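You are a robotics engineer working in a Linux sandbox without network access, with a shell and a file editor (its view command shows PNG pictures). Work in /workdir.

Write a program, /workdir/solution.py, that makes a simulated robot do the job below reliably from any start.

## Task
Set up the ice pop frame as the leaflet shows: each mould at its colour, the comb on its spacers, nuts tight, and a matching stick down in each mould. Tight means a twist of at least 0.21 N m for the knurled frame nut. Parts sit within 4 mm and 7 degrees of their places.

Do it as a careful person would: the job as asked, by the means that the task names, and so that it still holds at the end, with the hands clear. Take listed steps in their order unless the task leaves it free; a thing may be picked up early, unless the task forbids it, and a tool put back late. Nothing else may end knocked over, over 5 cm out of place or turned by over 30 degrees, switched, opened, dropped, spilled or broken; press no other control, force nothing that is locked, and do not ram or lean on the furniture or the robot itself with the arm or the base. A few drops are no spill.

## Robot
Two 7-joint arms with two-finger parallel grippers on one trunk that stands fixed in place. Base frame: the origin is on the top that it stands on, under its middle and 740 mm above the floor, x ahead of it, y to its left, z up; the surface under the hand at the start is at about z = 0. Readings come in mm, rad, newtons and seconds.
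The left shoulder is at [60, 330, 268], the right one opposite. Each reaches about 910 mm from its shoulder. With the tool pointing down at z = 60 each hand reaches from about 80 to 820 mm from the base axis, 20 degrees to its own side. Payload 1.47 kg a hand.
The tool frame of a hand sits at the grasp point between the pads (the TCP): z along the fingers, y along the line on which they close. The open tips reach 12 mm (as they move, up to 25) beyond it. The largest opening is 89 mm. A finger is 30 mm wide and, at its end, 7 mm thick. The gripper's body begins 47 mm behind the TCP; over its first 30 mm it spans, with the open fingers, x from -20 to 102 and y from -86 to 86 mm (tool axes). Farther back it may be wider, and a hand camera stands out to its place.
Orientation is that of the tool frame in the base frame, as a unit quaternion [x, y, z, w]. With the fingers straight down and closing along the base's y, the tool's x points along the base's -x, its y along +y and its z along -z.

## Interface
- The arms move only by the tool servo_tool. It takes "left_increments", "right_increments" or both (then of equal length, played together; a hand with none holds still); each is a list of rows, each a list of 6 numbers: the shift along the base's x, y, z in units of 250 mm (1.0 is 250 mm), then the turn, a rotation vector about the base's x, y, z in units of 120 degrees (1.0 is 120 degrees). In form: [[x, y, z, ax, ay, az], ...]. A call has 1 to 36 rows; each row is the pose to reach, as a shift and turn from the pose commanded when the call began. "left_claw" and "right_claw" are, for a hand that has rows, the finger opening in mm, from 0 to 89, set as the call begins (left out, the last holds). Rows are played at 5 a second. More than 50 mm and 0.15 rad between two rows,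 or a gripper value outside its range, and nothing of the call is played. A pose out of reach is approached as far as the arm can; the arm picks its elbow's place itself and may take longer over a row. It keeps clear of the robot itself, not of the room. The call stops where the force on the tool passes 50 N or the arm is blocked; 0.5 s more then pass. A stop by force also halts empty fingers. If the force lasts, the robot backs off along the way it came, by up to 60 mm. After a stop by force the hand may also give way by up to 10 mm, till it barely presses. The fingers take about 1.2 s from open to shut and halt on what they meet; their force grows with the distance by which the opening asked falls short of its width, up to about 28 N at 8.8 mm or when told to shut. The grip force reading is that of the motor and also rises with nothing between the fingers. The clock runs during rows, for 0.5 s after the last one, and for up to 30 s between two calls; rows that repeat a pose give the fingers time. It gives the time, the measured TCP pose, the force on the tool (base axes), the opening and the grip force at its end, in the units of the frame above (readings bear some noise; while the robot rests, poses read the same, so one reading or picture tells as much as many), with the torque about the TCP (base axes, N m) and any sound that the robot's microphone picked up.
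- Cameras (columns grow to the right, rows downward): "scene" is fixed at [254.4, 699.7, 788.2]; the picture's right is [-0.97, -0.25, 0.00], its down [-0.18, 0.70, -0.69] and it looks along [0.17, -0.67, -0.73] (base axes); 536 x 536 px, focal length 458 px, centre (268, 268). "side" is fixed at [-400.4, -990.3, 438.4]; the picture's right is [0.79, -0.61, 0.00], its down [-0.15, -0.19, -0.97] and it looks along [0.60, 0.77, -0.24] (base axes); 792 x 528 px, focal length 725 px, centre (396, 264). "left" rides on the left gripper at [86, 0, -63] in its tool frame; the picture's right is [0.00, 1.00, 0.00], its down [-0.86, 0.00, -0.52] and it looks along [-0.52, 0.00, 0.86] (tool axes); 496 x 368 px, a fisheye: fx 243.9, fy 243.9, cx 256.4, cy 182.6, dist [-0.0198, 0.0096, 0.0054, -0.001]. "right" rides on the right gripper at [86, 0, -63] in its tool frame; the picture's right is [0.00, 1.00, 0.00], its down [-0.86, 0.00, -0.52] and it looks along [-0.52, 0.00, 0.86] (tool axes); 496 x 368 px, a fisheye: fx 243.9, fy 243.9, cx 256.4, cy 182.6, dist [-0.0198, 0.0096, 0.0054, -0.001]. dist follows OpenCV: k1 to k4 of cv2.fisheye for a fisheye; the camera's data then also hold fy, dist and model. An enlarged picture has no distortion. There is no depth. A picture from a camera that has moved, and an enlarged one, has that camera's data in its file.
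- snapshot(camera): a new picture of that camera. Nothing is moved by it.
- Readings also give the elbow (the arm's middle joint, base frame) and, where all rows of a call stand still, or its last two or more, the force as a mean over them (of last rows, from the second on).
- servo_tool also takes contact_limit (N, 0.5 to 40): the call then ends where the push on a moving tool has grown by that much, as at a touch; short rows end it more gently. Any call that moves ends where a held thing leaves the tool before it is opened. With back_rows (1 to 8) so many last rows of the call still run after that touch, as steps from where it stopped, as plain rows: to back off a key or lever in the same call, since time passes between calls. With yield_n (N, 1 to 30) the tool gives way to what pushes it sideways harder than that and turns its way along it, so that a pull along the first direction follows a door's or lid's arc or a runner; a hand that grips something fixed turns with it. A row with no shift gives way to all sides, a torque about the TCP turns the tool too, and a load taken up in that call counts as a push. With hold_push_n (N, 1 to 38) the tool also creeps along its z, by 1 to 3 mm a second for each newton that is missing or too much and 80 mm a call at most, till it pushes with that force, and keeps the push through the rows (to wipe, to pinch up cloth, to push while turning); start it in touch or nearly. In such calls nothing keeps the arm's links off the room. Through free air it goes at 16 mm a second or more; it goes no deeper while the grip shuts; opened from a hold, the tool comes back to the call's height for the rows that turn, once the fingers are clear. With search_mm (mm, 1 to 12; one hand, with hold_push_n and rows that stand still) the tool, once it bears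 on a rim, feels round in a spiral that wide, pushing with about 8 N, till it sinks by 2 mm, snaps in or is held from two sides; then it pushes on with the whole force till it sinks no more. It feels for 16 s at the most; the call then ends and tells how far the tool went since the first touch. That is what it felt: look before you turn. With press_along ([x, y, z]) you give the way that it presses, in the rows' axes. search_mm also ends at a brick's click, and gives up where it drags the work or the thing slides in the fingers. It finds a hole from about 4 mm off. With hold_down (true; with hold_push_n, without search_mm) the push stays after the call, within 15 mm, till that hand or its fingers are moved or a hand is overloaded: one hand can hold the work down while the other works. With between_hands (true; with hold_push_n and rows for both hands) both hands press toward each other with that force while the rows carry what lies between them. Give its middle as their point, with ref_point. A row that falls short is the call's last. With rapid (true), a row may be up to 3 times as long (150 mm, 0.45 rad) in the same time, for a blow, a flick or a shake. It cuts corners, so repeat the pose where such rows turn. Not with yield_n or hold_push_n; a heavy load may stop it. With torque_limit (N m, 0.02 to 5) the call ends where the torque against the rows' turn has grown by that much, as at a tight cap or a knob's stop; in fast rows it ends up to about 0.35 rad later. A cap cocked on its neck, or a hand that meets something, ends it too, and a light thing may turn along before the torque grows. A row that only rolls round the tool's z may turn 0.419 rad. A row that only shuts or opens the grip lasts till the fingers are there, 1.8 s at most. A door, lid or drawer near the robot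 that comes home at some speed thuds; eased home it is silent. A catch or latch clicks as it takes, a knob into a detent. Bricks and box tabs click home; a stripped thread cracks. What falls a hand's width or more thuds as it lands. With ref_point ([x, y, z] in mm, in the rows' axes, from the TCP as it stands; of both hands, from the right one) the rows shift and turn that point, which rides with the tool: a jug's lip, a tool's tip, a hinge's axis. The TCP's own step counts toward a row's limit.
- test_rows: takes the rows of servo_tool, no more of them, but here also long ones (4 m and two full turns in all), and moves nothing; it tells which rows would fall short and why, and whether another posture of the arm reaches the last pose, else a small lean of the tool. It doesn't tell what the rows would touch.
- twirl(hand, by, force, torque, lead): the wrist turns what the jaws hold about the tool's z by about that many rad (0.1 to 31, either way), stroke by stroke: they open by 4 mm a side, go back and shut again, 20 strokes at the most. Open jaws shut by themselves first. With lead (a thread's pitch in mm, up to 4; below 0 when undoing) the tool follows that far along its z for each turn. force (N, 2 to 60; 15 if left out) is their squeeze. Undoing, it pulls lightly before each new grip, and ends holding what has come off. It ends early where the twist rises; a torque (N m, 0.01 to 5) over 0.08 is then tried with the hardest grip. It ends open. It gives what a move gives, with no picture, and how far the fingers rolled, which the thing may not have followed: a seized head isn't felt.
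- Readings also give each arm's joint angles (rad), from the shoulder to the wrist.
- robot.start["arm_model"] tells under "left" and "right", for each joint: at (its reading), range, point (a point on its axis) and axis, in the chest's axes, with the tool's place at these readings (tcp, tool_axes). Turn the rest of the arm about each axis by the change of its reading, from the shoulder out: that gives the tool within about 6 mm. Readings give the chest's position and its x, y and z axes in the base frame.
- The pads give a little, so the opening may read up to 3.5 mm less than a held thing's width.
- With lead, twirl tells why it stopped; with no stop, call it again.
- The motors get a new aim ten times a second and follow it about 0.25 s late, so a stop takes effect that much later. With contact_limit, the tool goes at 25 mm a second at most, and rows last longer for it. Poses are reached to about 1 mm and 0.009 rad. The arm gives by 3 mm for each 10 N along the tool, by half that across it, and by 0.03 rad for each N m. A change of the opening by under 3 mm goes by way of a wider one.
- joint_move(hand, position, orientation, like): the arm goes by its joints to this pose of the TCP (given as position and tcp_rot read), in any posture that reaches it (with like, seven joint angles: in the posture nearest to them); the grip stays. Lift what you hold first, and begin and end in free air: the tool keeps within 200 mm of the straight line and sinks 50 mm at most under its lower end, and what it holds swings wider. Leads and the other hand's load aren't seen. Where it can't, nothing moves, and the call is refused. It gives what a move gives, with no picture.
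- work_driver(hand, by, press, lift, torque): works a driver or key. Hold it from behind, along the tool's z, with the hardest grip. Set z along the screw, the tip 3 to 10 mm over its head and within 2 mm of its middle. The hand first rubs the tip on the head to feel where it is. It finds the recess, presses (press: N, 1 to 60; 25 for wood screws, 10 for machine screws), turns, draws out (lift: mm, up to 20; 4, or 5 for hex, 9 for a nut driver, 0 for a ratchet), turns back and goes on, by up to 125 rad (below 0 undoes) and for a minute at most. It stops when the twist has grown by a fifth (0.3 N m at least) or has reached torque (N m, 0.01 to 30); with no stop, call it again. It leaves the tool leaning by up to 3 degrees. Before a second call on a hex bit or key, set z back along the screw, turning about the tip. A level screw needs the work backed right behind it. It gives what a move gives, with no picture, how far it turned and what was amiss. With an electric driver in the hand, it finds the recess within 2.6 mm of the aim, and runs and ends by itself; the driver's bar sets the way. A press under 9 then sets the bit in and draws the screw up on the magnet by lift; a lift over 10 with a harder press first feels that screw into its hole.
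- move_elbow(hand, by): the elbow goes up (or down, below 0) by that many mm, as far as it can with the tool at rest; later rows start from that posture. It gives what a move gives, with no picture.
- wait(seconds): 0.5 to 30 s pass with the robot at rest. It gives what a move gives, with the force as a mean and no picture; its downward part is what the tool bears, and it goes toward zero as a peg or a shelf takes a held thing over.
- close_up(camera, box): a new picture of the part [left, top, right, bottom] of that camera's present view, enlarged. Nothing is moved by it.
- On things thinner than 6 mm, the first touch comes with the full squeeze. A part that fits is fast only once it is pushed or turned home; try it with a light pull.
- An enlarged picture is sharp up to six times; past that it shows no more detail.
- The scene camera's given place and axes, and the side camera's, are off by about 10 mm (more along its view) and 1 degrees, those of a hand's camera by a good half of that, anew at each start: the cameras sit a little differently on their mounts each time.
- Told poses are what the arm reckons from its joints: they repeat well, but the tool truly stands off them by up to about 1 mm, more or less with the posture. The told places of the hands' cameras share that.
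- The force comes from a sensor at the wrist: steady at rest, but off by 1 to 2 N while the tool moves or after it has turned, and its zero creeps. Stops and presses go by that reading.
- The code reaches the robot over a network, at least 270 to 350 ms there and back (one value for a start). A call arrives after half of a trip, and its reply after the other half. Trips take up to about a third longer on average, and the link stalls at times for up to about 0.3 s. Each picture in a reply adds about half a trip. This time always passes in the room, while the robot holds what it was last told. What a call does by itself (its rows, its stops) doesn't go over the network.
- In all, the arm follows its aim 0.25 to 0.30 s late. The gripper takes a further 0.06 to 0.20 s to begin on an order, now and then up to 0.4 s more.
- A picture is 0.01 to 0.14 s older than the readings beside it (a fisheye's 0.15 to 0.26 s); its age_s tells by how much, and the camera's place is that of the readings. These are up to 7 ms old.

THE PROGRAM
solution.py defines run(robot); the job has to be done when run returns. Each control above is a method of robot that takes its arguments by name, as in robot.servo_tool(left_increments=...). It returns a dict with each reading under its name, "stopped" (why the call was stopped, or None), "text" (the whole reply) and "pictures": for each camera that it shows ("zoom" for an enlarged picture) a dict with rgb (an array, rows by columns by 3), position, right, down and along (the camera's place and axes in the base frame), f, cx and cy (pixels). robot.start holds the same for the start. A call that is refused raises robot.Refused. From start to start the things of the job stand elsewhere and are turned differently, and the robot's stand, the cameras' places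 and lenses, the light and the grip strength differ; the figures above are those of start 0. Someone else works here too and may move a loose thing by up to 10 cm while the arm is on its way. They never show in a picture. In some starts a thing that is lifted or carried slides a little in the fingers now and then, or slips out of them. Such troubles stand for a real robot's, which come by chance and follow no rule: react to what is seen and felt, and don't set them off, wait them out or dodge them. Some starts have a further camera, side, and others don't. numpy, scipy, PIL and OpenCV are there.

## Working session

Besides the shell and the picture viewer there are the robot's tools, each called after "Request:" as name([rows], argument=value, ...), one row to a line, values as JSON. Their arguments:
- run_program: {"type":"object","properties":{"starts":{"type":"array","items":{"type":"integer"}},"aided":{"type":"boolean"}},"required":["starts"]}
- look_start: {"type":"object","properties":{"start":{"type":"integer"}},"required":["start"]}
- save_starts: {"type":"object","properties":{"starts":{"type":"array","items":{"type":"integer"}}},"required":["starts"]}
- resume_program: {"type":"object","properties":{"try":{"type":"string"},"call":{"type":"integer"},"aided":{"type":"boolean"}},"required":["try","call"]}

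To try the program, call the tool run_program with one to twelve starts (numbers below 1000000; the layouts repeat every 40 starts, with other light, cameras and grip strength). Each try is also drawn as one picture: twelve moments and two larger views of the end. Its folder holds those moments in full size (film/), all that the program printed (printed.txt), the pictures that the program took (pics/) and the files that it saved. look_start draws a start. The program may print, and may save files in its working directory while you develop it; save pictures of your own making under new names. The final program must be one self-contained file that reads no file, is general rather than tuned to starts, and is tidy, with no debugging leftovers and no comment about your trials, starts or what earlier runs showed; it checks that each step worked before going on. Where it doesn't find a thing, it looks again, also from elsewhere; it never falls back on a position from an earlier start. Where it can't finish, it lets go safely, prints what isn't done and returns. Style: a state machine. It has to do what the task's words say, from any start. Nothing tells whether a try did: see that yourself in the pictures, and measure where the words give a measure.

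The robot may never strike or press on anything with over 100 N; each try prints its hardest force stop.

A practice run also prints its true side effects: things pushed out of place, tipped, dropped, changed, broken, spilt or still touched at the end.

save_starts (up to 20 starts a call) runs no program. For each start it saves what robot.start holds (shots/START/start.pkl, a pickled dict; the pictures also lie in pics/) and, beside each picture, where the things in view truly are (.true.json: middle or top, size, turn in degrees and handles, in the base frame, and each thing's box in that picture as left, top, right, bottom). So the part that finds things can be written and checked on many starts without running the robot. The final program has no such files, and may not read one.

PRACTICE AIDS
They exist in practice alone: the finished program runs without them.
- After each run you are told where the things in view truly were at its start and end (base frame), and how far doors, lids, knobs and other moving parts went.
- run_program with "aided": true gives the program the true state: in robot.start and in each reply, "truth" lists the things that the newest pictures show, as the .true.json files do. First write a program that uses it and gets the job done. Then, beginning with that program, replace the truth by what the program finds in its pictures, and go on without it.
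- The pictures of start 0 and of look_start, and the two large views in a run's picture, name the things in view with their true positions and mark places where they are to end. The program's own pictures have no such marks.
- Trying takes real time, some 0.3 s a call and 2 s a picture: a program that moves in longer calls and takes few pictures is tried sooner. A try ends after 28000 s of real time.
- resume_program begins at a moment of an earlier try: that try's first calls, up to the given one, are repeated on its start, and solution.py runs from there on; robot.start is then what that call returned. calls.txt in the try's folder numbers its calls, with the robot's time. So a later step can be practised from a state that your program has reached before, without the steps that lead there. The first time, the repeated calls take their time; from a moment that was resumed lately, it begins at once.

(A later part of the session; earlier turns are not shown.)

```bash
cd /workdir && ls && wc -l src/*.py exp/*.py
```

```text
bev.py
build.py
d10.py
d2.py
d3.py
d4.py
d5.py
d6.py
d7.py
d8.py
d9.py
dev.py
dims.py
exp
fake.py
lay.py
mont.py
pics
runs
shots
solution.py
src
start0
v
  177 src/a_geometry.py
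  153 src/b_models.py
  292 src/c_vision.py
  238 src/d_search.py
   68 src/e_arm.py
  262 src/f_motion.py
   72 src/g_cell.py
  200 src/h_lookout.py
  122 src/i_grasp.py
   32 exp/base.py
   50 exp/kin.py
   23 exp/logtail.py
   25 exp/probe.py
    7 exp/survey.py
 1721 total
```

```bash
cd /workdir && cat src/a_geometry.py src/b_models.py
```

```text
"""Sets up the ice pop frame in the leaflet's order: moulds, spacers, comb, nuts, sticks.

Every thing is found by fitting its shape to pictures from the hand cameras. Lengths are in mm,
angles in rad, and a pose is a 4 x 4 matrix in the base frame unless its name says otherwise.
"""
import contextlib
import functools
import itertools

import cv2
import numpy as np
from scipy import fft, ndimage
from scipy.spatial import ConvexHull, distance
from scipy.spatial.transform import Rotation

DEG = np.pi / 180
X, Y, Z = np.eye(3)
HANDS = ("left", "right")


# ---------------------------------------------------------------- geometry

def norm(v):
    return np.sqrt(np.sum(np.square(v), axis=-1))


def unit(v):
    return v / np.maximum(norm(v), 1e-9)[..., None]


def wrap(angle):
    return (angle + np.pi) % (2 * np.pi) - np.pi


def shift(v):
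    pose = np.eye(4)
    pose[:3, 3] = v
    return pose


def turn(vector):
    pose = np.eye(4)
    pose[:3, :3] = cv2.Rodrigues(np.asarray(vector, float))[0]
    return pose


def inverse(pose):
    back = np.eye(4)
    back[:3, :3] = pose[:3, :3].T
    back[:3, 3] = -back[:3, :3] @ pose[:3, 3]
    return back


def apply(pose, points):
    return np.asarray(points, float) @ pose[:3, :3].T + pose[:3, 3]


def flat(x, y, yaw, z=0.0):
    return shift([x, y, z]) @ turn(Z * yaw)


def heading(v):
    return np.arctan2(v[1], v[0])


def turn_between(a, b):
    """The rotation vector, in base axes, that takes pose a to pose b."""
    return Rotation.from_matrix(b[:3, :3] @ a[:3, :3].T).as_rotvec()


def lean_between(u, v):
    """The shortest rotation vector that takes direction u to direction v."""
    axis = np.cross(u, v)
    if norm(axis) < 1e-6:
        axis = np.cross(u, Y if abs(u[1]) < 0.9 else X)
    return unit(axis) * np.arccos(np.clip(u @ v, -1, 1))


def about(point, vector):
    return shift(point) @ turn(vector) @ shift(-np.asarray(point))


def tilt_of(pose):
    return np.arccos(np.clip(pose[2, 2], -1, 1))


# ---------------------------------------------------------------- shapes

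def oblong(sx, sy, z, corner=0.0, at=(0, 0), steps=4):
    """A level ring of points round a rectangle, whose corners may be rounded."""
    ring = []
    for k, (u, v) in enumerate([(1, 1), (-1, 1), (-1, -1), (1, -1)]):
        for a in (k + np.linspace(0, 1, steps + 1 if corner else 1)) * np.pi / 2:
            ring.append([at[0] + u * (sx / 2 - corner) + corner * np.cos(a),
                         at[1] + v * (sy / 2 - corner) + corner * np.sin(a), z])
    return np.array(ring)


def circle(diameter, z, at=(0, 0), steps=28):
    a = np.arange(steps) * 2 * np.pi / steps
    return np.c_[at[0] + diameter / 2 * np.cos(a), at[1] + diameter / 2 * np.sin(a), np.full(steps, z)]


class Solid:
    """A convex solid through rings of points, given from the lowest up."""

    def __init__(self, *rings, drawn=True):
        rings = np.array(rings)
        after = np.roll(rings, -1, axis=1)
        sides = unit(np.cross(after[:-1] - rings[:-1], rings[1:] - rings[:-1]))
        top = unit(np.cross(rings[0], after[0]).sum(0))
        caps = np.broadcast_to(top, rings[:1].shape)
        faces = np.concatenate([-caps, sides, caps])
        level = np.stack([rings, after, faces[:-1], faces[1:]], axis=2)
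        rising = np.stack([rings[:-1], rings[1:], sides, np.roll(sides, 1, axis=1)], axis=2)
        edges = np.concatenate([level, rising]).reshape(-1, 4, 3)
        self.edges = edges if drawn else edges[:0]
        self.corners = rings.reshape(-1, 3)
        self.normals = np.vstack([sides.reshape(-1, 3), -top, top])
        on_face = np.vstack([rings[:-1].reshape(-1, 3), rings[0, 0], rings[-1, 0]])
        self.offsets = np.sum(self.normals * on_face, axis=1)
        self.middle = self.corners.mean(0)
        self.radius = norm(self.corners - self.middle).max()

    def cuts(self, eye, points):
        """Which of the lines from the eye to these points pass through the solid."""
        rays = points - eye
        along = np.clip(rays @ (self.middle - eye) / np.sum(rays * rays, axis=1), 0, 1)
        near = norm(eye + rays * along[:, None] - self.middle) < self.radius
        if near.any():
            slope = rays[near] @ self.normals.T
            slope[slope == 0] = 1e-9
            at = (self.offsets - 0.2 - self.normals @ eye) / slope
            near[near] = np.where(slope < 0, at, 0).max(1) < np.minimum(np.where(slope > 0, at, 1).min(1), 1)
        return near


def block(sx, sy, low, high, at=(0, 0), drawn=True):
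    return Solid(oblong(sx, sy, low, at=at), oblong(sx, sy, high, at=at), drawn=drawn)


def box(sx, sy, low, high, at=(0, 0), corner=0.0, pose=np.eye(4)):
    """A box for planning: its pose, its half sizes and the radius of its upright corners."""
    return pose @ shift([*at, (low + high) / 2]), np.array([sx, sy, high - low]) / 2, corner


class Shape:
    """Solids and the rims of their holes, as points along every edge that can show in a picture.

    A rim is a ring with the way that its face looks. The boxes stand for the shape when moves are planned.
    """

    def __init__(self, solids, rims=(), spacing=2.0, boxes=()):
        self.solids, self.boxes = solids, boxes
        edges = [s.edges for s in solids]
        for ring, normal in rims:
            facing = np.broadcast_to(normal, ring.shape)
            edges.append(np.stack([ring, np.roll(ring, -1, axis=0), facing, facing], axis=1))
        edges = np.concatenate(edges)
        counts = np.ceil(norm(edges[:, 1] - edges[:, 0]) / spacing + 0.013).astype(int)
        along = np.concatenate([(np.arange(n) + 0.5) / n for n in counts])[:, None]
        start, end, self.face_a, self.face_b = np.repeat(edges, counts, axis=0).transpose(1, 0, 2)
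        self.points = start + along * (end - start)
        self.tangents = unit(end - start)
        bend = np.sum(self.face_a * self.face_b, axis=1)
        self.on_rim = np.all(self.face_a == self.face_b, axis=1)
        self.sharp = (bend < 0.75) | self.on_rim
        self.corners = np.vstack([s.corners for s in solids])
        self.low, self.high = self.corners.min(0), self.corners.max(0)
        self.middle = (self.low + self.high) / 2
        self.radius = norm(self.corners - self.middle).max()

    def hides(self, eye, points):
        hidden = np.zeros(len(points), bool)
        for solid in self.solids:
            hidden |= solid.cuts(eye, points)
        return hidden


# ---------------------------------------------------------------- the things of the job

SLOTS = (np.arange(6) - 2.5) * 48
STUDS = (-170.0, 170.0)
PLATE_TOP, STUD_TOP = 80.0, 130.0
RIM_FOOT, MOULD_TOP = 70.0, 84.0
SPACER_TOP, COMB_TOP, NUT_TOP = 22.0, 12.0, 18.0
BLADE_TOP, STICK_TOP = 71.0, 116.0
CUPS = [(60 * i, 43 * j) for i in (-1, 0, 1) for j in (-1, 1)]
TABLE_SIZE = np.array([812.0, 1287.0])

FRAME = Shape(
    [block(372, 90, 77, PLATE_TOP), block(296, 2, 54, 79, (0, -46), drawn=False)]
    + [block(3, 90, 0, 77, (x, 0), drawn=False) for x in (-184.5, 184.5)]
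    + [block(372, 90, 0, 4, drawn=False)]
    + [Solid(circle(7.9, PLATE_TOP, (x, 0)), circle(7.9, STUD_TOP - 0.9, (x, 0)), circle(6.1, STUD_TOP, (x, 0)))
       for x in STUDS],
    [(oblong(27.6, 51.6, PLATE_TOP, at=(x, 0)), Z) for x in SLOTS]
    + [(oblong(27.6, 51.6, 77, at=(x, 0)), np.array([-Y, X, Y, -X])) for x in SLOTS],
    spacing=2.5,
    boxes=[box(372, 93, 0, PLATE_TOP)] + [box(8, 8, PLATE_TOP, STUD_TOP, (x, 0), 4) for x in STUDS])
MOULD = Shape(
    [Solid(oblong(32, 56, RIM_FOOT, 8), oblong(32, 56, MOULD_TOP, 8)),
     Solid(oblong(19, 43, 0, 6), oblong(26, 50, RIM_FOOT, 7))],
    [(oblong(21.6, 45.6, MOULD_TOP, 4), Z)],
    boxes=[box(32, 56, RIM_FOOT, MOULD_TOP, corner=8), box(24, 48, 0, RIM_FOOT, corner=6)])
SPACER = Shape(
    [Solid(circle(20, 0), circle(20, SPACER_TOP))], [(circle(11.6, SPACER_TOP), Z), (circle(11.6, 0), -Z)],
    spacing=1.5, boxes=[box(20, 20, 0, SPACER_TOP, corner=10)])
COMB = Shape(
    [block(368, 36, 0, COMB_TOP)],
    [(oblong(13, 17, COMB_TOP, at=(x, 0)), Z) for x in SLOTS] + [(circle(9.5, COMB_TOP, (x, 0)), Z) for x in STUDS]
    + [(oblong(4, 9.5, COMB_TOP, at=(x, -13.25)), Z) for x in SLOTS],
    spacing=2.5, boxes=[box(368, 36, 0, COMB_TOP)])
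NUT = Shape(
    [Solid(circle(27.6, 6), circle(27.6, NUT_TOP - 0.3)), Solid(circle(18, 0), circle(18, 6))],
    [(circle(8.4, NUT_TOP), Z)],
    spacing=1.6, boxes=[box(28, 28, 6, NUT_TOP, corner=14), box(18, 18, 0, 6, corner=9)])
STICK = Shape(
    [Solid(oblong(12, 16, BLADE_TOP, 3, steps=2), oblong(12, 16, STICK_TOP - 3, 3, steps=2),
           oblong(9, 12, STICK_TOP, 3, steps=2)),
     Solid(oblong(1, 8, 0), oblong(3, 10, 6), oblong(3, 10, BLADE_TOP))],
    spacing=1.5, boxes=[box(12, 16, BLADE_TOP, STICK_TOP, corner=3), box(3, 10, 0, BLADE_TOP)])
RACK = Shape(
    [block(180, 160, 0, 5.5)] + [block(30, 54, 5.5, 29, at, drawn=False) for at in CUPS],
    [(oblong(sx, sy, 29, corner, at, 1), Z) for at in CUPS for sx, sy, corner in ((23, 47, 3), (30.4, 54.6, 4))],
    spacing=6, boxes=[box(180, 160, 0, 6)] + [box(31, 55, 0, 29, at, 5) for at in CUPS])
HOLDER = Shape([block(150, 110, 0, 74)], spacing=5, boxes=[box(151, 111, 0, 75)])
LEAFLET = Shape(
    [Solid(oblong(408, 2, 6), oblong(408, 2, 264, at=(0, 152))), block(408, 195, 0, 3, (0, 97), drawn=False)],
    spacing=10,
    boxes=[box(410, 60, 0, 305, (0, 27), pose=turn(X * -30.5 * DEG)), box(410, 200, 0, 5, (0, 98)),
           box(410, 100, 0, 170, (0, 150))])
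TABLE = Shape(
    [block(*TABLE_SIZE, -1, 0)], spacing=8,
    boxes=[box(1000, 5000, 0, 3000, (TABLE_SIZE[0] / 2 + 520, 0)),
           box(900, 1000, 0, 180, (0, TABLE_SIZE[1] / 2 + 650)),
           box(5000, 1000, 0, 3000, (0, -TABLE_SIZE[1] / 2 - 750))])


def tip_reach(opening):
    """How far the finger tips reach beyond the TCP."""
    return np.sqrt(55 ** 2 - ((opening - 18) / 2) ** 2) - 30


def finger_layer(width, start, end, inner, outer, corner, drawn=True):
    rings = [oblong(width, end - start, depth, corner, (0, (start + end) / 2), 3) for depth in (inner, outer)]
    return Solid(*[apply(turn(X * -np.pi / 2), ring) for ring in rings], drawn=drawn)


FINGER = Shape([finger_layer(29, 0.7, 40, 0, 1.5, 4.5), finger_layer(30, 0, 40, 1.5, 7.3, 4.5),
                finger_layer(16, 10, 55, 7.3, 13.8, 6)], spacing=1.5)
KNUCKLE = Shape([Solid(oblong(28, 60, -85, at=(0, 14)), oblong(28, 52, -66, at=(0, 18)),
                       oblong(28, 18, -39, at=(0, 7)))], spacing=50)
PALM = Shape([Solid(oblong(66, 90, -135), oblong(44, 100, -47))], spacing=50)

COLUMN = Shape([Solid(circle(127, 0), circle(127, 8)), Solid(circle(104, 8), circle(94, 50), circle(94, 310)),
                block(50, 60, 15, 60, (-72, 0))], spacing=50)
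STAND = Shape([Solid(circle(104, 0, (-10, 0)), circle(104, 45, (-10, 0))), block(190, 60, 45, 100, (-40, 0)),
               Solid(circle(44, 100, (-35, 0)), circle(44, 300, (-62, 0)))], spacing=50)


def finger_poses(opening):
    return [turn(Z * side) @ shift([0, opening / 2, tip_reach(opening)]) for side in (0, np.pi)]


FINGER_BALLS = np.array(
    [[x, 3.7, z, 3.7] for x in (-11.3, -3.8, 3.8, 11.3) for z in (-3.7, -10)]
    + [[x, 3.7, z, 3.7] for x in (-11.3, 11.3) for z in (-17, -24, -31, -37)]
    + [[x, 9, z, 5] for x in (-3.3, 3.3) for z in (-15, -23, -31)]
    + [[0, 7, -47, 13], [0, 21, -56, 9], [0, 33, -69, 10]])
PALM_BALLS = np.array(
    [[0, y, -67, 22] for y in (-29, -10, 10, 29)] + [[0, y, -98, 29] for y in (-18, 18)]
    + [[-38, 0, -92, 20], [-38, 0, -112, 20], [86, 0, -63, 20], [62, 0, -80, 9], [45, 0, -91, 9]]
    + [[0, 0, z, 43] for z in (-135, -170, -205, -245)])


def hand_balls(opening):
    """Balls (x, y, z, radius) that cover a hand, in the tool frame."""
    return np.vstack([move_balls(pose, FINGER_BALLS) for pose in finger_poses(opening)] + [PALM_BALLS])


def move_balls(pose, balls):
    return np.c_[apply(pose, balls[:, :3]), balls[:, 3]]


@functools.cache
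def shape_balls(shape):
    """Balls that cover a shape's boxes."""
    balls = []
    for pose, half, _ in shape.boxes:
        counts = np.ceil(half / 9.5).astype(int)
        cells = itertools.product(*[(2 * np.arange(n) + 1 - n) / n for n in counts])
        balls += [[*apply(pose, half * cell), 0.85 * norm(half / counts)] for cell in cells]
    return np.array(balls)


class Kind:
    """A kind of loose part.

    Its rests are the turns by which it may lie, and its likenesses the half turns that keep its outline. It is
    gripped at one height, across one of its widths (by the hand's yaw), with the tips one of its depths beyond.
    """

    def __init__(self, name, shape, rests, likenesses, grip_height, widths, depths, bulk=None):
        self.name, self.shape = name, shape
        self.grip_height, self.widths, self.depths = grip_height, widths, depths
        self.is_round = len(widths) > 4
        self.rests = [np.eye(4)] + [turn(vector * DEG) for vector in rests]
        corners = (bulk or shape).corners
        self.middle = (corners.min(0) + corners.max(0)) / 2
        self.size = np.ptp(corners, axis=0)
        self.likenesses = [about(self.middle, axis * np.pi) for axis in likenesses]
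        hull, dice = ConvexHull(corners), np.random.default_rng(0)
        a, b, c = corners[hull.simplices].transpose(1, 0, 2)
        areas = np.cumsum(norm(np.cross(b - a, c - a)))
        faces = np.searchsorted(areas, (np.arange(160) + 0.5) / 160 * areas[-1])
        self.skin = np.einsum("nk,nkj->nj", dice.dirichlet([1, 1, 1], 160), corners[hull.simplices[faces]])
        self.skin_normals = hull.equations[faces, :3] * hull.area / 160
        self.area = hull.area


MOULDS = Kind("mould", MOULD, [Y * 84.7, X * 84.7, Y * 180], [], 77, {0: 56, 90: 32, 180: 56, 270: 32}, (5, 1))
SPACERS = Kind("spacer", SPACER, [Y * 90], [], 13, dict.fromkeys(range(0, 360, 15), 20), (8, 3))
COMBS = Kind("comb", COMB, [], [Z], 6, {0: 36, 180: 36}, (4, 1))
NUTS = Kind("nut", NUT, [Y * 180, Y * 90], [Y], 12, dict.fromkeys(range(0, 360, 15), 28), (7, 3))
STICKS = Kind("stick", STICK, [Y * 90, X * 90], [Y], 98, {0: 16, 90: 12, 180: 16, 270: 12}, (13, 3, -1),
              bulk=STICK.solids[0])
FLAVOURS = ("orange", "pink", "green")
PARTS = ([(MOULDS, colour, 2) for colour in FLAVOURS] + [(SPACERS, "white", 2), (COMBS, "blue", 1), (NUTS, "yellow", 2)]
         + [(STICKS, colour, 2) for colour in FLAVOURS])
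```

```bash
cd /workdir && cat src/c_vision.py src/d_search.py
```

```text
# ---------------------------------------------------------------- pictures

HUES = {"orange": (12, 42), "yellow": (43, 70), "green": (105, 175), "blue": (200, 245), "pink": (305, 357)}
COLOURS = ["dark", "white"] + list(HUES)
BALL_POINTS = 1.08 * unit(np.array([v for v in itertools.product((-1, 0, 1), repeat=3) if any(v)], float))


class Body:
    """A shape somewhere in the room. One that moves between views may be there only in one of them."""

    def __init__(self, shape, pose, colour=None, only_in=None):
        self.shape, self.pose, self.colour, self.only_in = shape, pose, colour, only_in

    @property
    def middle(self):
        return apply(self.pose, self.shape.middle)

    def hides(self, eye, points):
        back = inverse(self.pose)
        return self.shape.hides(apply(back, eye), apply(back, points))


class Mount:
    """How a camera truly sits, from where it is said to sit."""

    def __init__(self):
        self.pose = np.eye(4)


class View:
    """A picture without distortion, with its camera, and the robot's parts as bodies and balls."""

    def __init__(self, picture, mount, robot_bodies=(), balls=np.zeros((0, 4))):
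        self.rgb = cv2.GaussianBlur(np.asarray(picture["rgb"], np.float32), (0, 0), 0.7)
        self.size = np.array(self.rgb.shape[1::-1])
        self.told = camera_pose(picture)
        self.f = picture["f"]
        self.centre = np.array([picture["cx"], picture["cy"]]) - 0.5
        self.mount, self.robot_bodies = mount, list(robot_bodies)
        local = apply(inverse(self.told), balls[:, :3])
        aside = np.abs(local[:, :2]) - 1.6 * balls[:, 3:]
        self.balls = balls[np.all(aside * self.f < local[:, 2:] * self.size / 2, axis=1) & (local[:, 2] > 0)]
        self.colours = sort_colours(self.rgb)

    @property
    def pose(self):
        return self.told @ self.mount.pose

    @property
    def eye(self):
        return self.pose[:3, 3]

    def project(self, points):
        local = apply(inverse(self.pose), points)
        return self.centre + self.f * local[..., :2] / np.maximum(local[..., 2:], 1.0)

    def at_height(self, pixels, z):
        """The points at height z that these pixels show."""
        rays = np.c_[(pixels - self.centre) / self.f, np.ones(len(pixels))] @ self.pose[:3, :3].T
        return self.eye + rays * (z - self.eye[2]) / np.minimum(rays[:, 2:], -0.01)

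    def holds(self, pixels, border=0):
        return np.all((pixels >= border) & (pixels <= self.size - 1 - border), axis=-1)

    def behind_arm(self, points):
        rays, centres = points - self.eye, self.balls[:, :3] - self.eye
        along = np.clip(unit(rays) @ centres.T, 0, norm(rays)[:, None])
        apart = np.sum(centres ** 2, axis=1) - 2 * along * (unit(rays) @ centres.T) + along ** 2
        return np.any(apart < self.balls[:, 3] ** 2, axis=1)

    def shows(self, points, bodies=()):
        shown = self.holds(self.project(points), 5) & ~self.behind_arm(points)
        for body in itertools.chain(bodies, self.robot_bodies):
            shown &= ~body.hides(self.eye, points)
        return shown

    def scale(self, point):
        """Pixels for each mm at this point."""
        return self.f / max(apply(inverse(self.pose), point)[2], 40.0)

    def mask(self, colour):
        return self.colours == COLOURS.index(colour)

    def covered(self, bodies, grow=0, balls=()):
        """The pixels that these bodies and balls cover, grown by so many."""
        clouds = [apply(body.pose, solid.corners) for body in bodies for solid in body.shape.solids]
        covered = np.zeros(self.colours.shape, np.uint8)
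        for cloud in clouds + [ball[:3] + ball[3] * BALL_POINTS for ball in balls]:
            if apply(inverse(self.pose), cloud)[:, 2].max() > 20:
                corners = np.int32(np.clip(self.project(cloud), -9000, 9000) * 8)
                cv2.fillConvexPoly(covered, cv2.convexHull(corners), 1, shift=3)
        return cv2.dilate(covered, np.ones((2 * grow + 1,) * 2, np.uint8)) > 0

    def open_pixels(self, bodies=(), grow=1):
        return ~self.covered(self.robot_bodies, 3, self.balls) & ~self.covered(bodies, grow)


def camera_pose(picture):
    pose = shift(picture["position"])
    axes = np.column_stack([picture["right"], picture["down"], picture["along"]])
    pose[:3, :3] = Rotation.from_matrix(axes).as_matrix()
    return pose


def sort_colours(rgb):
    """Each pixel's index in COLOURS, once the cast of the grey surroundings is taken out."""
    some = rgb[::4, ::4].reshape(-1, 3)
    grey = some[(np.ptp(some, axis=1) < 0.25 * some.max(1)) & (some.max(1) > 35) & (some.max(1) < 245)]
    cast = grey.mean(0) if len(grey) > 200 else np.ones(3)
    hue, strength, value = cv2.split(cv2.cvtColor(rgb * np.float32(cast.mean() / cast), cv2.COLOR_RGB2HSV))
    table_value = np.percentile(grey.max(1), 35) if len(grey) > 200 else 80
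    nearby = cv2.medianBlur(np.uint8(np.minimum(value, 255)), 45)
    colours = np.uint8((strength < 0.27) & (value > np.minimum(np.clip(1.55 * table_value, 85, 150), 1.22 * nearby + 6)))
    vivid = (strength > 0.27) & (strength * value > 14)
    for name, (low, high) in HUES.items():
        colours[vivid & (hue >= low) & (hue <= high) & ((name != "blue") | (strength > 0.42))] = COLOURS.index(name)
    return colours


def sample(image, pixels):
    pixels = np.float32(pixels)
    return cv2.remap(image, pixels[..., 0], pixels[..., 1], cv2.INTER_LINEAR, borderMode=cv2.BORDER_REPLICATE)


# ---------------------------------------------------------------- fitting shapes to pictures

class Trace:
    """The edges that a body should show in a view, and what the picture holds across each of them."""

    def __init__(self, view, body, others, reach, by_colour=False):
        shape, camera = body.shape, view.pose
        eye = apply(inverse(body.pose), camera[:3, 3])
        sight = eye - shape.points
        front_a = np.sum(shape.face_a * sight, axis=1) > 0
        front_b = np.sum(shape.face_b * sight, axis=1) > 0
        outline = front_a != front_b
        index = np.flatnonzero(outline if by_colour else outline | (shape.sharp & front_a))
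        index = index[view.holds(view.project(apply(body.pose, shape.points[index])), 3) & (body.only_in in (None, view))]
        index = index[~shape.hides(eye, shape.points[index]) | shape.on_rim[index]]
        index = index[~view.behind_arm(apply(body.pose, shape.points[index]))]
        if by_colour:
            beside = shape.points[index] + 0.6 * (shape.face_a + shape.face_b)[index]
            index = index[~shape.hides(eye, eye + 3 * (beside - eye))]
        for other in itertools.chain(others, view.robot_bodies):
            if other is not body and len(index) and may_overlap(camera[:3, 3], body, other):
                index = index[~other.hides(camera[:3, 3], apply(body.pose, shape.points[index]))]
        self.index, self.reach = index, reach
        if not len(index):
            return
        axes = body.pose[:3, :3].T
        self.points = apply(body.pose, shape.points[index])
        self.pixels = view.project(self.points)
        along = unit(view.project(self.points + 0.1 * shape.tangents[index] @ axes) - self.pixels)
        outward = view.project(self.points + 0.1 * (shape.face_a + shape.face_b)[index] @ axes) - self.pixels
        across = along[:, ::-1] * [1, -1]
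        across[np.sum(across * outward, axis=1) < 0] *= -1
        local = apply(inverse(camera), self.points)
        slope = np.c_[across, -np.sum(across * local[:, :2], axis=1) / local[:, 2]]
        self.gain = (slope * view.f / local[:, 2:]) @ camera[:3, :3].T
        line = self.pixels[:, None] + np.arange(-reach - 2, reach + 3)[:, None] * across[:, None]
        image = np.float32(view.mask(body.colour)) if by_colour else view.rgb
        profile = sum(sample(image, line + k * along[:, None]) for k in (-1.5, 0, 1.5)) / 3
        if by_colour:
            profile = ndimage.gaussian_filter1d(profile, 1.0, axis=1)
            self.contrast = 10 * np.maximum(profile[:, :-2] - profile[:, 2:], 0)
        else:
            change = norm(profile[:, 2:] - profile[:, :-2])
            self.contrast = change / (3 + 0.035 * profile[:, 1:-1].mean(2))

    def edges(self):
        """For each point, how many pixels off its likeliest edge lies, and how clear that is (0 to 1)."""
        before, here, after = self.contrast[:, :-2], self.contrast[:, 1:-1], self.contrast[:, 2:]
        steps = np.arange(-self.reach, self.reach + 1)
        peak = (here >= before) & (here > after) & (here > 0.8)
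        clear = np.where(peak, here / (here + 2), 0)
        best = np.argmax(clear * np.exp(-np.square(steps / self.reach)), axis=1)
        pick = np.arange(len(best)), best
        a, b, c = before[pick], here[pick], after[pick]
        return steps[best] + np.clip(0.5 * (c - a) / np.maximum(2 * b - a - c, 1e-6), -0.5, 0.5), clear[pick]


def may_overlap(eye, a, b):
    to_a, to_b = a.middle - eye, b.middle - eye
    far_a, far_b = np.sqrt(to_a @ to_a), np.sqrt(to_b @ to_b)
    if far_a < a.shape.radius or far_b < b.shape.radius:
        return True
    return to_a @ to_b > far_a * far_b * np.cos(np.arcsin(a.shape.radius / far_a) + np.arcsin(b.shape.radius / far_b))


class Freedom:
    """How far a fit may move a thing and its riders: the spread of three shifts (mm) and three turns (degrees)."""

    def __init__(self, thing, spread, axes=None, riders=()):
        self.things = [thing, *riders]
        self.spread = np.array(spread, float) * [1, 1, 1, DEG, DEG, DEG] + 1e-7
        self.axes = shift(thing.middle) if axes is None else axes
        self.first = [thing.pose for thing in self.things]
        self.moved = np.zeros(6)

    def move(self, step):
        self.moved += step
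        for thing, first in zip(self.things, self.first):
            thing.pose = self.axes @ shift(self.moved[:3]) @ turn(self.moved[3:]) @ inverse(self.axes) @ first


def pixel_rates(trace, axes):
    """How the traced edges move in the picture with shifts along and turns about these axes."""
    lever = np.cross(trace.points - axes[:3, 3], trace.gain)
    return np.c_[trace.gain @ axes[:3, :3], lever @ axes[:3, :3]]


ON_TABLE = (30, 30, 0, 0, 0, 20)
ANY_WAY = (30, 30, 30, 20, 20, 20)
ARM_ERROR = np.array([0.4, 0.4, 0.4, 0.06 * DEG, 0.06 * DEG, 0.06 * DEG])


def fit(views, bodies, others=(), reaches=(8, 4, 2, 2), by_colour=False, mounts=()):
    """Moves bodies and camera mounts (given as Freedoms) until their edges lie on those in the views.

    With several views, each camera may also stand a little off its told place.
    """
    free = list(bodies) + list(mounts)
    size = 6 * len(free)
    stiffness = np.concatenate([f.spread for f in free]) ** -2
    slack = np.diag((ARM_ERROR * (1 if len(views) > 1 else 1e-3)) ** -2)
    for reach in reaches:
        equations = []
        for view in views:
            rows = []
            for k, body, thing in [(k, body, thing) for k, body in enumerate(bodies) for thing in body.things]:
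                trace = Trace(view, thing, others, reach, by_colour)
                if len(trace.index):
                    rates = np.zeros((len(trace.index), size + 6))
                    rates[:, 6 * k:6 * k + 6] = pixel_rates(trace, body.axes @ shift(body.moved[:3]))
                    rates[:, size:] = -pixel_rates(trace, view.pose)
                    for j, mount in enumerate(mounts, len(bodies)):
                        if view.mount in mount.things:
                            rates[:, 6 * j:6 * j + 6] = rates[:, size:]
                    rows.append((rates, *trace.edges()))
            if rows:
                equations.append([np.concatenate(column) for column in zip(*rows)])
        errors = [offsets for _, offsets, _ in equations]
        for tolerance in (0.7 * reach, 0.45 * reach, 0.3 * reach, 0.3 * reach):
            matrix = np.diag(stiffness)
            pull = -stiffness * np.concatenate([f.moved for f in free])
            own_shares = []
            for (rates, offsets, clear), error in zip(equations, errors):
                weight = clear / np.square(1 + np.square(error / tolerance)) / max(1.0, 0.3 * reach) ** 2
                sums = (rates.T * weight) @ np.c_[rates, offsets]
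                own = np.linalg.solve(sums[size:, size:-1] + slack, sums[size:])
                rest = sums[:size] - sums[:size, size:-1] @ own
                matrix += rest[:, :size]
                pull += rest[:, -1]
                own_shares.append(own)
            step = np.linalg.solve(matrix, pull)
            errors = [offsets - rates @ np.r_[step, own[:, -1] - own[:, :size] @ step]
                      for (rates, offsets, _), own in zip(equations, own_shares)]
        for k, freedom in enumerate(free):
            freedom.move(step[6 * k:6 * k + 6])


def slide(views, body, others, span, directions=(X, Y), by_colour=False):
    """Shifts a body by up to span along two directions, to where most of its edges meet edges."""
    steps = np.linspace(-span, span, 41)
    moves = (steps[:, None, None] * directions[0] + steps[None, :, None] * directions[1]).reshape(-1, 3)
    votes = np.zeros(len(moves))
    for view in views:
        probe = Trace(view, body, others, 1, by_colour)
        if not len(probe.index):
            continue
        reach = int(np.clip(1.2 * span * np.median(norm(probe.gain)), 3, 150))
        trace = Trace(view, body, others, reach, by_colour)
        clear = ndimage.maximum_filter1d(trace.contrast / (trace.contrast + 2), 1 + 2 * (reach // 25), axis=1)
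        clear = ndimage.gaussian_filter1d(clear, 0.5 + reach / 40, axis=1)
        clear = np.pad(clear - clear.mean(1, keepdims=True), ((0, 0), (1, 1)))
        column = np.clip(np.rint(trace.gain @ moves.T).astype(int) + reach + 2, 0, 2 * reach + 4)
        votes += np.take_along_axis(clear, column, axis=1).sum(0)
    body.pose = shift(moves[np.argmax((votes + 1e-6) * (1 - 0.1 * norm(moves) / span))]) @ body.pose


def support(views, body, others=(), within=0.5):
    """The share of a body's edges that the views show within so many mm, and the number of points tried."""
    found = tried = 0
    for view in views:
        trace = Trace(view, body, others, int(np.clip(1.5 * within * view.scale(body.middle), 4, 12)))
        if len(trace.index):
            offsets, clear = trace.edges()
            found += np.sum((clear > 0) & (np.abs(offsets) < np.maximum(1.2, within * norm(trace.gain))))
            tried += len(offsets)
    return found / max(tried, 1), tried


# ---------------------------------------------------------------- finding things

class Ground:
    """A grid over a part of the room, on which views are laid as if all that they show were at one height."""

    def __init__(self, pose, size, cell):
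        self.counts = [fft.next_fast_len(int(side / cell)) for side in size]
        self.cell = cell
        self.pose = pose @ shift([-cell * self.counts[0] / 2, -cell * self.counts[1] / 2, 0])
        rows, columns = np.indices(self.counts[::-1]) * cell
        self.points = apply(self.pose, np.dstack([columns, rows, 0 * rows]))

    def lay(self, view, image, z):
        relative = inverse(view.pose) @ self.pose @ shift(Z * z)
        lens = np.array([[view.f, 0, view.centre[0]], [0, view.f, view.centre[1]], Z])
        warp = lens @ relative[:3, [0, 1, 3]] * [self.cell, self.cell, 1]
        laid = cv2.warpPerspective(image, warp, self.counts, flags=cv2.INTER_LINEAR | cv2.WARP_INVERSE_MAP)
        laid[(self.points + Z * z - view.eye) @ view.pose[:3, 2] < 30] = 0
        return laid

    def edges(self, views, z, known=()):
        """The edges at height z on which the views agree: their strength, and twice their angle as its phase."""
        total, count = 0, 1.5
        for view in views:
            shown = self.lay(view, np.uint8(view.open_pixels(known)), z)
            shown = cv2.erode(shown, np.ones((5, 5), np.uint8))
            laid = self.lay(view, np.log(cv2.GaussianBlur(view.rgb, (0, 0), self.cell / 5) + 25), z)
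            slope = cv2.Sobel(laid, -1, 1, 0) + 1j * cv2.Sobel(laid, -1, 0, 1)
            doubled = np.square(slope).mean(2)
            total, count = total + shown * doubled / (np.abs(doubled) + 0.15), count + shown
        return ndimage.gaussian_filter(total / count, 0.8)

    def match(self, views, shape, heights, yaws, known=(), bears=()):
        """The likeliest level poses of a shape, by its edges at these heights. It may have to bear some points."""
        layers = []
        for z in heights:
            level = (np.abs(shape.points[:, 2] - z) < 0.1) & (np.abs(shape.tangents[:, 2]) < 0.1)
            spectrum = fft.fft2(self.edges(views, z, known).astype(np.complex64))
            layers.append((spectrum, shape.points[level] @ [1, 1j, 0], shape.tangents[level] @ [1, 1j, 0]))
        peaks = []
        for yaw in yaws:
            total = 0
            for spectrum, points, tangents in layers:
                cells = points * np.exp(1j * yaw) / self.cell
                marks = np.zeros_like(spectrum)
                marks[np.rint(cells.imag).astype(int), np.rint(cells.real).astype(int)] = -tangents ** 2
                total = total + spectrum * np.conj(fft.fft2(marks) * np.complex64(np.exp(2j * yaw)))
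            score = fft.ifft2(total).real
            turned = turn(Z * (yaw + heading(self.pose[:3, 0])))
            for point in bears:
                score *= np.all(np.abs((point - self.points) @ turned[:3, :2]) < shape.high[:2] - 30, axis=2)
            best = np.unravel_index(np.argmax(score), score.shape)
            peaks.append((score[best], shift(self.points[best]) @ turned))
        poses = []
        for _, pose in sorted(peaks, key=lambda peak: -peak[0]):
            if all(norm(apply(pose, shape.corners) - apply(other, shape.corners)).max() > 8 * self.cell
                   for other in poses):
                poses.append(pose)
        return poses[:6]


def find_table(views, shoulders):
    ground = Ground(flat(350, 0, 0), (2300, 2700), 9.0)
    return Body(TABLE, ground.match(views, TABLE, [0], np.arange(-75, 76) * DEG, bears=shoulders)[0])


SOCKETS = {(MOULD, RACK): np.array([[x, y, 8.0] for x, y in CUPS]),
           (STICK, HOLDER): np.array([[x, y, 4.0] for x in (-48, 0, 48) for y in (-30, 30)])}
FIXTURES = {FRAME: ([PLATE_TOP], np.arange(0, 180, 1.5), None), LEAFLET: ([6, 264], np.arange(-130, -49, 1.5), None),
            RACK: ([5.5, 29], np.arange(0, 180, 3), "white"), HOLDER: ([74], np.arange(0, 180, 4), "white")}


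def find_fixture(views, shape, table, known, least_share=0.45):
    """The frame, the leaflet, the rack or the stick holder, or None if the views don't show it well."""
    heights, yaws, colour = FIXTURES[shape]
    best, best_share = None, least_share
    for pose in Ground(table.pose, TABLE_SIZE, 4.0).match(views, shape, heights, yaws * DEG, known):
        body = Body(shape, pose, colour)
        fit(views, [Freedom(body, ON_TABLE)], known, (4, 2))
        share = support(views, body, known)[0] * (min(1, 0.4 + colour_share(views, body, known)) if colour else 1)
        if share > best_share:
            best, best_share = body, share
        if best_share > 0.75:
            break
    return best


def colour_share(views, body, others):
    """The share of a body's open outline that has its colour."""
    others = [other for other in others if other is not body]
    solid = body.shape.solids[0]
    points = apply(body.pose, np.vstack([solid.middle + share * (solid.corners - solid.middle) for share in (0.4, 0.8)]))
    right = total = 1
    for view in views:
        shown = view.shows(points, [other for other in others if may_overlap(view.eye, body, other)])
        columns, rows = np.int32(np.rint(view.project(points[shown]))).T
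        right, total = right + view.mask(body.colour)[rows, columns].sum(), total + len(rows)
    return right / total


class Part(Body):
    """A part of the job. It is at rest if it lies in one of its kind's ways on something level, and else it leans."""

    def __init__(self, kind, colour, pose):
        super().__init__(kind.shape, pose, colour)
        self.kind = kind
        self.at_rest = False
        self.seat = None

    def __str__(self):
        return f"{self.colour} {self.kind.name}"

    @property
    def bulk(self):
        return apply(self.pose, self.kind.middle)

    def freedom(self):
        return Freedom(self, (30, 30, 0, 0, 0, 0 if self.stands_round else 20) if self.at_rest else (3, 3, 3, 5, 5, 5))

    @property
    def stands_round(self):
        return self.kind.is_round and abs(self.pose[2, 2]) > 0.9

    def settle(self, bodies, lean=10 * DEG, gap=9.0):
        """Sets the part level on what is under it, if it is within that lean and gap of lying so."""
        twins = [self.pose @ turn(Z * angle) for angle in np.arange(0, 360, 3 if self.kind.is_round else 180) * DEG]
        twins += [twin @ about(self.kind.middle, X * np.pi) for twin in twins if self.kind is SPACERS]
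        twin, rest = max(itertools.product(twins, self.kind.rests), key=lambda pair: pair[0][2, :3] @ pair[1][2, :3])
        levelling = lean_between(twin[:3, :3] @ rest[2, :3], Z)
        pose = about(self.bulk, levelling) @ twin
        levels = [0.0]
        for body in bodies:
            local = apply(inverse(body.pose), self.bulk)
            if body is self or np.any(local[:2] < body.shape.low[:2]) or np.any(local[:2] > body.shape.high[:2]):
                continue
            levels.append(apply(body.pose, body.shape.solids[0].corners)[:, 2].max())
            for socket in SOCKETS.get((self.shape, body.shape), []):
                if norm(local - self.kind.middle - socket) < 14 and tilt_of(self.pose) < 2 * lean:
                    self.pose, self.at_rest = body.pose @ shift(socket), True
                    return
        above = min(apply(pose, self.shape.corners)[:, 2].min() - np.array(levels), key=abs)
        self.at_rest = norm(levelling) < lean and abs(above) < gap
        if self.at_rest:
            self.pose = shift(-Z * above) @ pose

    def refit(self, views, others, span=0.0):
        """Fits the part anew, from up to span away and in each of its likenesses. Returns its share of support."""
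        start, results = self.pose, []
        for bonus, likeness in zip((0.02, 0), [np.eye(4)] + self.kind.likenesses):
            self.pose = start @ likeness
            if self.kind is STICKS and self.pose[2, 2] < -0.7:
                continue
            if span:
                slide(views, self, others, span)
            fit(views, [self.freedom()], others, (6, 3, 2, 2) if span else (3, 2, 2))
            results.append((support(views, self, others)[0] + bonus, self.pose))
        share, self.pose = max(results, key=lambda pair: pair[0])
        return share


class Evidence:
    """For each view, how much each pixel speaks for or against a part of one kind and colour that isn't known yet."""

    def __init__(self, views, kind, colour, known):
        self.views, self.kind, self.weights = views, kind, []
        for view in views:
            own = view.mask(colour)
            alike = [b for b in known if b.colour == colour or (b.colour is None and colour == "white")]
            fresh = own & view.open_pixels(alike, 2 if colour == "white" else 1)
            _, patches, stats, middles = cv2.connectedComponentsWithStats(np.uint8(fresh))
            scales = np.array([view.scale(point) for point in view.at_height(np.nan_to_num(middles), 60)])
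            vast = stats[:, cv2.CC_STAT_AREA] > 1.2 * kind.area * scales ** 2
            weight = np.where(view.mask("dark") & ~view.covered(known), -1.0, -0.35)
            weight[own] = 0
            weight[fresh] = np.where(view.covered([b for b in known if b.colour is None]), 0.5, 1.0)[fresh]
            weight[fresh & vast[patches]] = -0.1
            self.weights.append(np.float32(weight * view.open_pixels()))

    def likely_points(self, ground, count, dice):
        """Points drawn from where the views agree on the colour."""
        heights = np.arange(8, 120, 12)
        votes = np.array([sum(ground.lay(view, weight, z) for view, weight in zip(self.views, self.weights))
                          for z in heights], float)
        votes = np.maximum(votes - 0.4 * votes.max(), 0) ** 2 + 1e-12
        layer, *cell = np.unravel_index(dice.choice(votes.size, count, p=votes.ravel() / votes.sum()), votes.shape)
        return ground.points[tuple(cell)] + heights[layer, None] * Z

    def score(self, middles, axes):
        """The weighted area that a part's outline covers in all views, for many poses at once."""
        skin = np.float32((self.kind.skin - self.kind.middle) @ axes.transpose(0, 2, 1) + middles[:, None])
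        total = 0
        for view, weight in zip(self.views, self.weights):
            pixels = np.float32(view.project(skin))
            areas = np.abs(np.einsum("hj,hjk->hk", unit(view.eye - middles), axes) @ self.kind.skin_normals.T) / 2
            total = total + np.sum(areas * cv2.remap(weight, pixels, None, cv2.INTER_LINEAR), axis=1)
        return total

    def evolve(self, middles, axes, tipping, dice):
        """The best score and pose that grow out of these poses by ever smaller random changes."""
        for spread in np.geomspace(1, 0.12, 9):
            lowest = ((self.kind.shape.corners - self.kind.middle) @ axes[:, 2].T).min(0)
            middles[:, 2] = np.maximum(middles[:, 2], -lowest)
            scores = self.score(middles, axes)
            order = np.argsort(-scores)
            kept = np.r_[order[:10], np.repeat(order[:20], 9)]
            middles, axes = middles[kept], axes[kept]
            steps = dice.normal(size=(2, 180, 3)) * spread
            middles[10:] += np.einsum("hjk,hk->hj", axes[10:], steps[0] * (2 + 0.07 * self.kind.size))
            angle = min(0.3, 16 / self.kind.size.max())
            axes[10:] = Rotation.from_rotvec(steps[1] * [tipping, tipping, 1] * angle).as_matrix() @ axes[10:]
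        pose = shift(middles[0])
        pose[:3, :3] = axes[0]
        return scores.max(), pose @ shift(-self.kind.middle)


def find_part(views, kind, colour, ground, known, least_share=0.5):
    """The likeliest part of this kind and colour besides the known things, or None."""
    evidence, dice = Evidence(views, kind, colour, known), np.random.default_rng(len(views))
    middles = evidence.likely_points(ground, 500, dice)
    yaws = Rotation.from_rotvec(dice.uniform(0, 2 * np.pi, (500, 1)) * Z).as_matrix()
    found = [evidence.evolve(middles.copy(), yaws @ rest[:3, :3], 0, dice) for rest in kind.rests]
    top, pose = max(found, key=lambda pair: pair[0])
    if kind in (MOULDS, STICKS):
        middles = apply(pose, kind.middle) + 5 * dice.normal(size=(500, 3))
        found.append(evidence.evolve(middles, Rotation.random(500, dice).as_matrix(), 1, dice))
        top = max(top, found[-1][0])
    best, best_merit = None, 0.0
    for score, pose in found:
        if score > max(0.75 * top, 0.17 * kind.area):
            part = Part(kind, colour, pose)
            part.settle(known, gap=60 if kind is COMBS else 9)
            share = part.refit(views, known)
            merit = share + 0.5 * score / top + 0.12 * part.at_rest + 0.06 * (tilt_of(part.pose) < 0.01)
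            if share >= least_share and merit > best_merit:
                best, best_merit = part, merit
    return best
```

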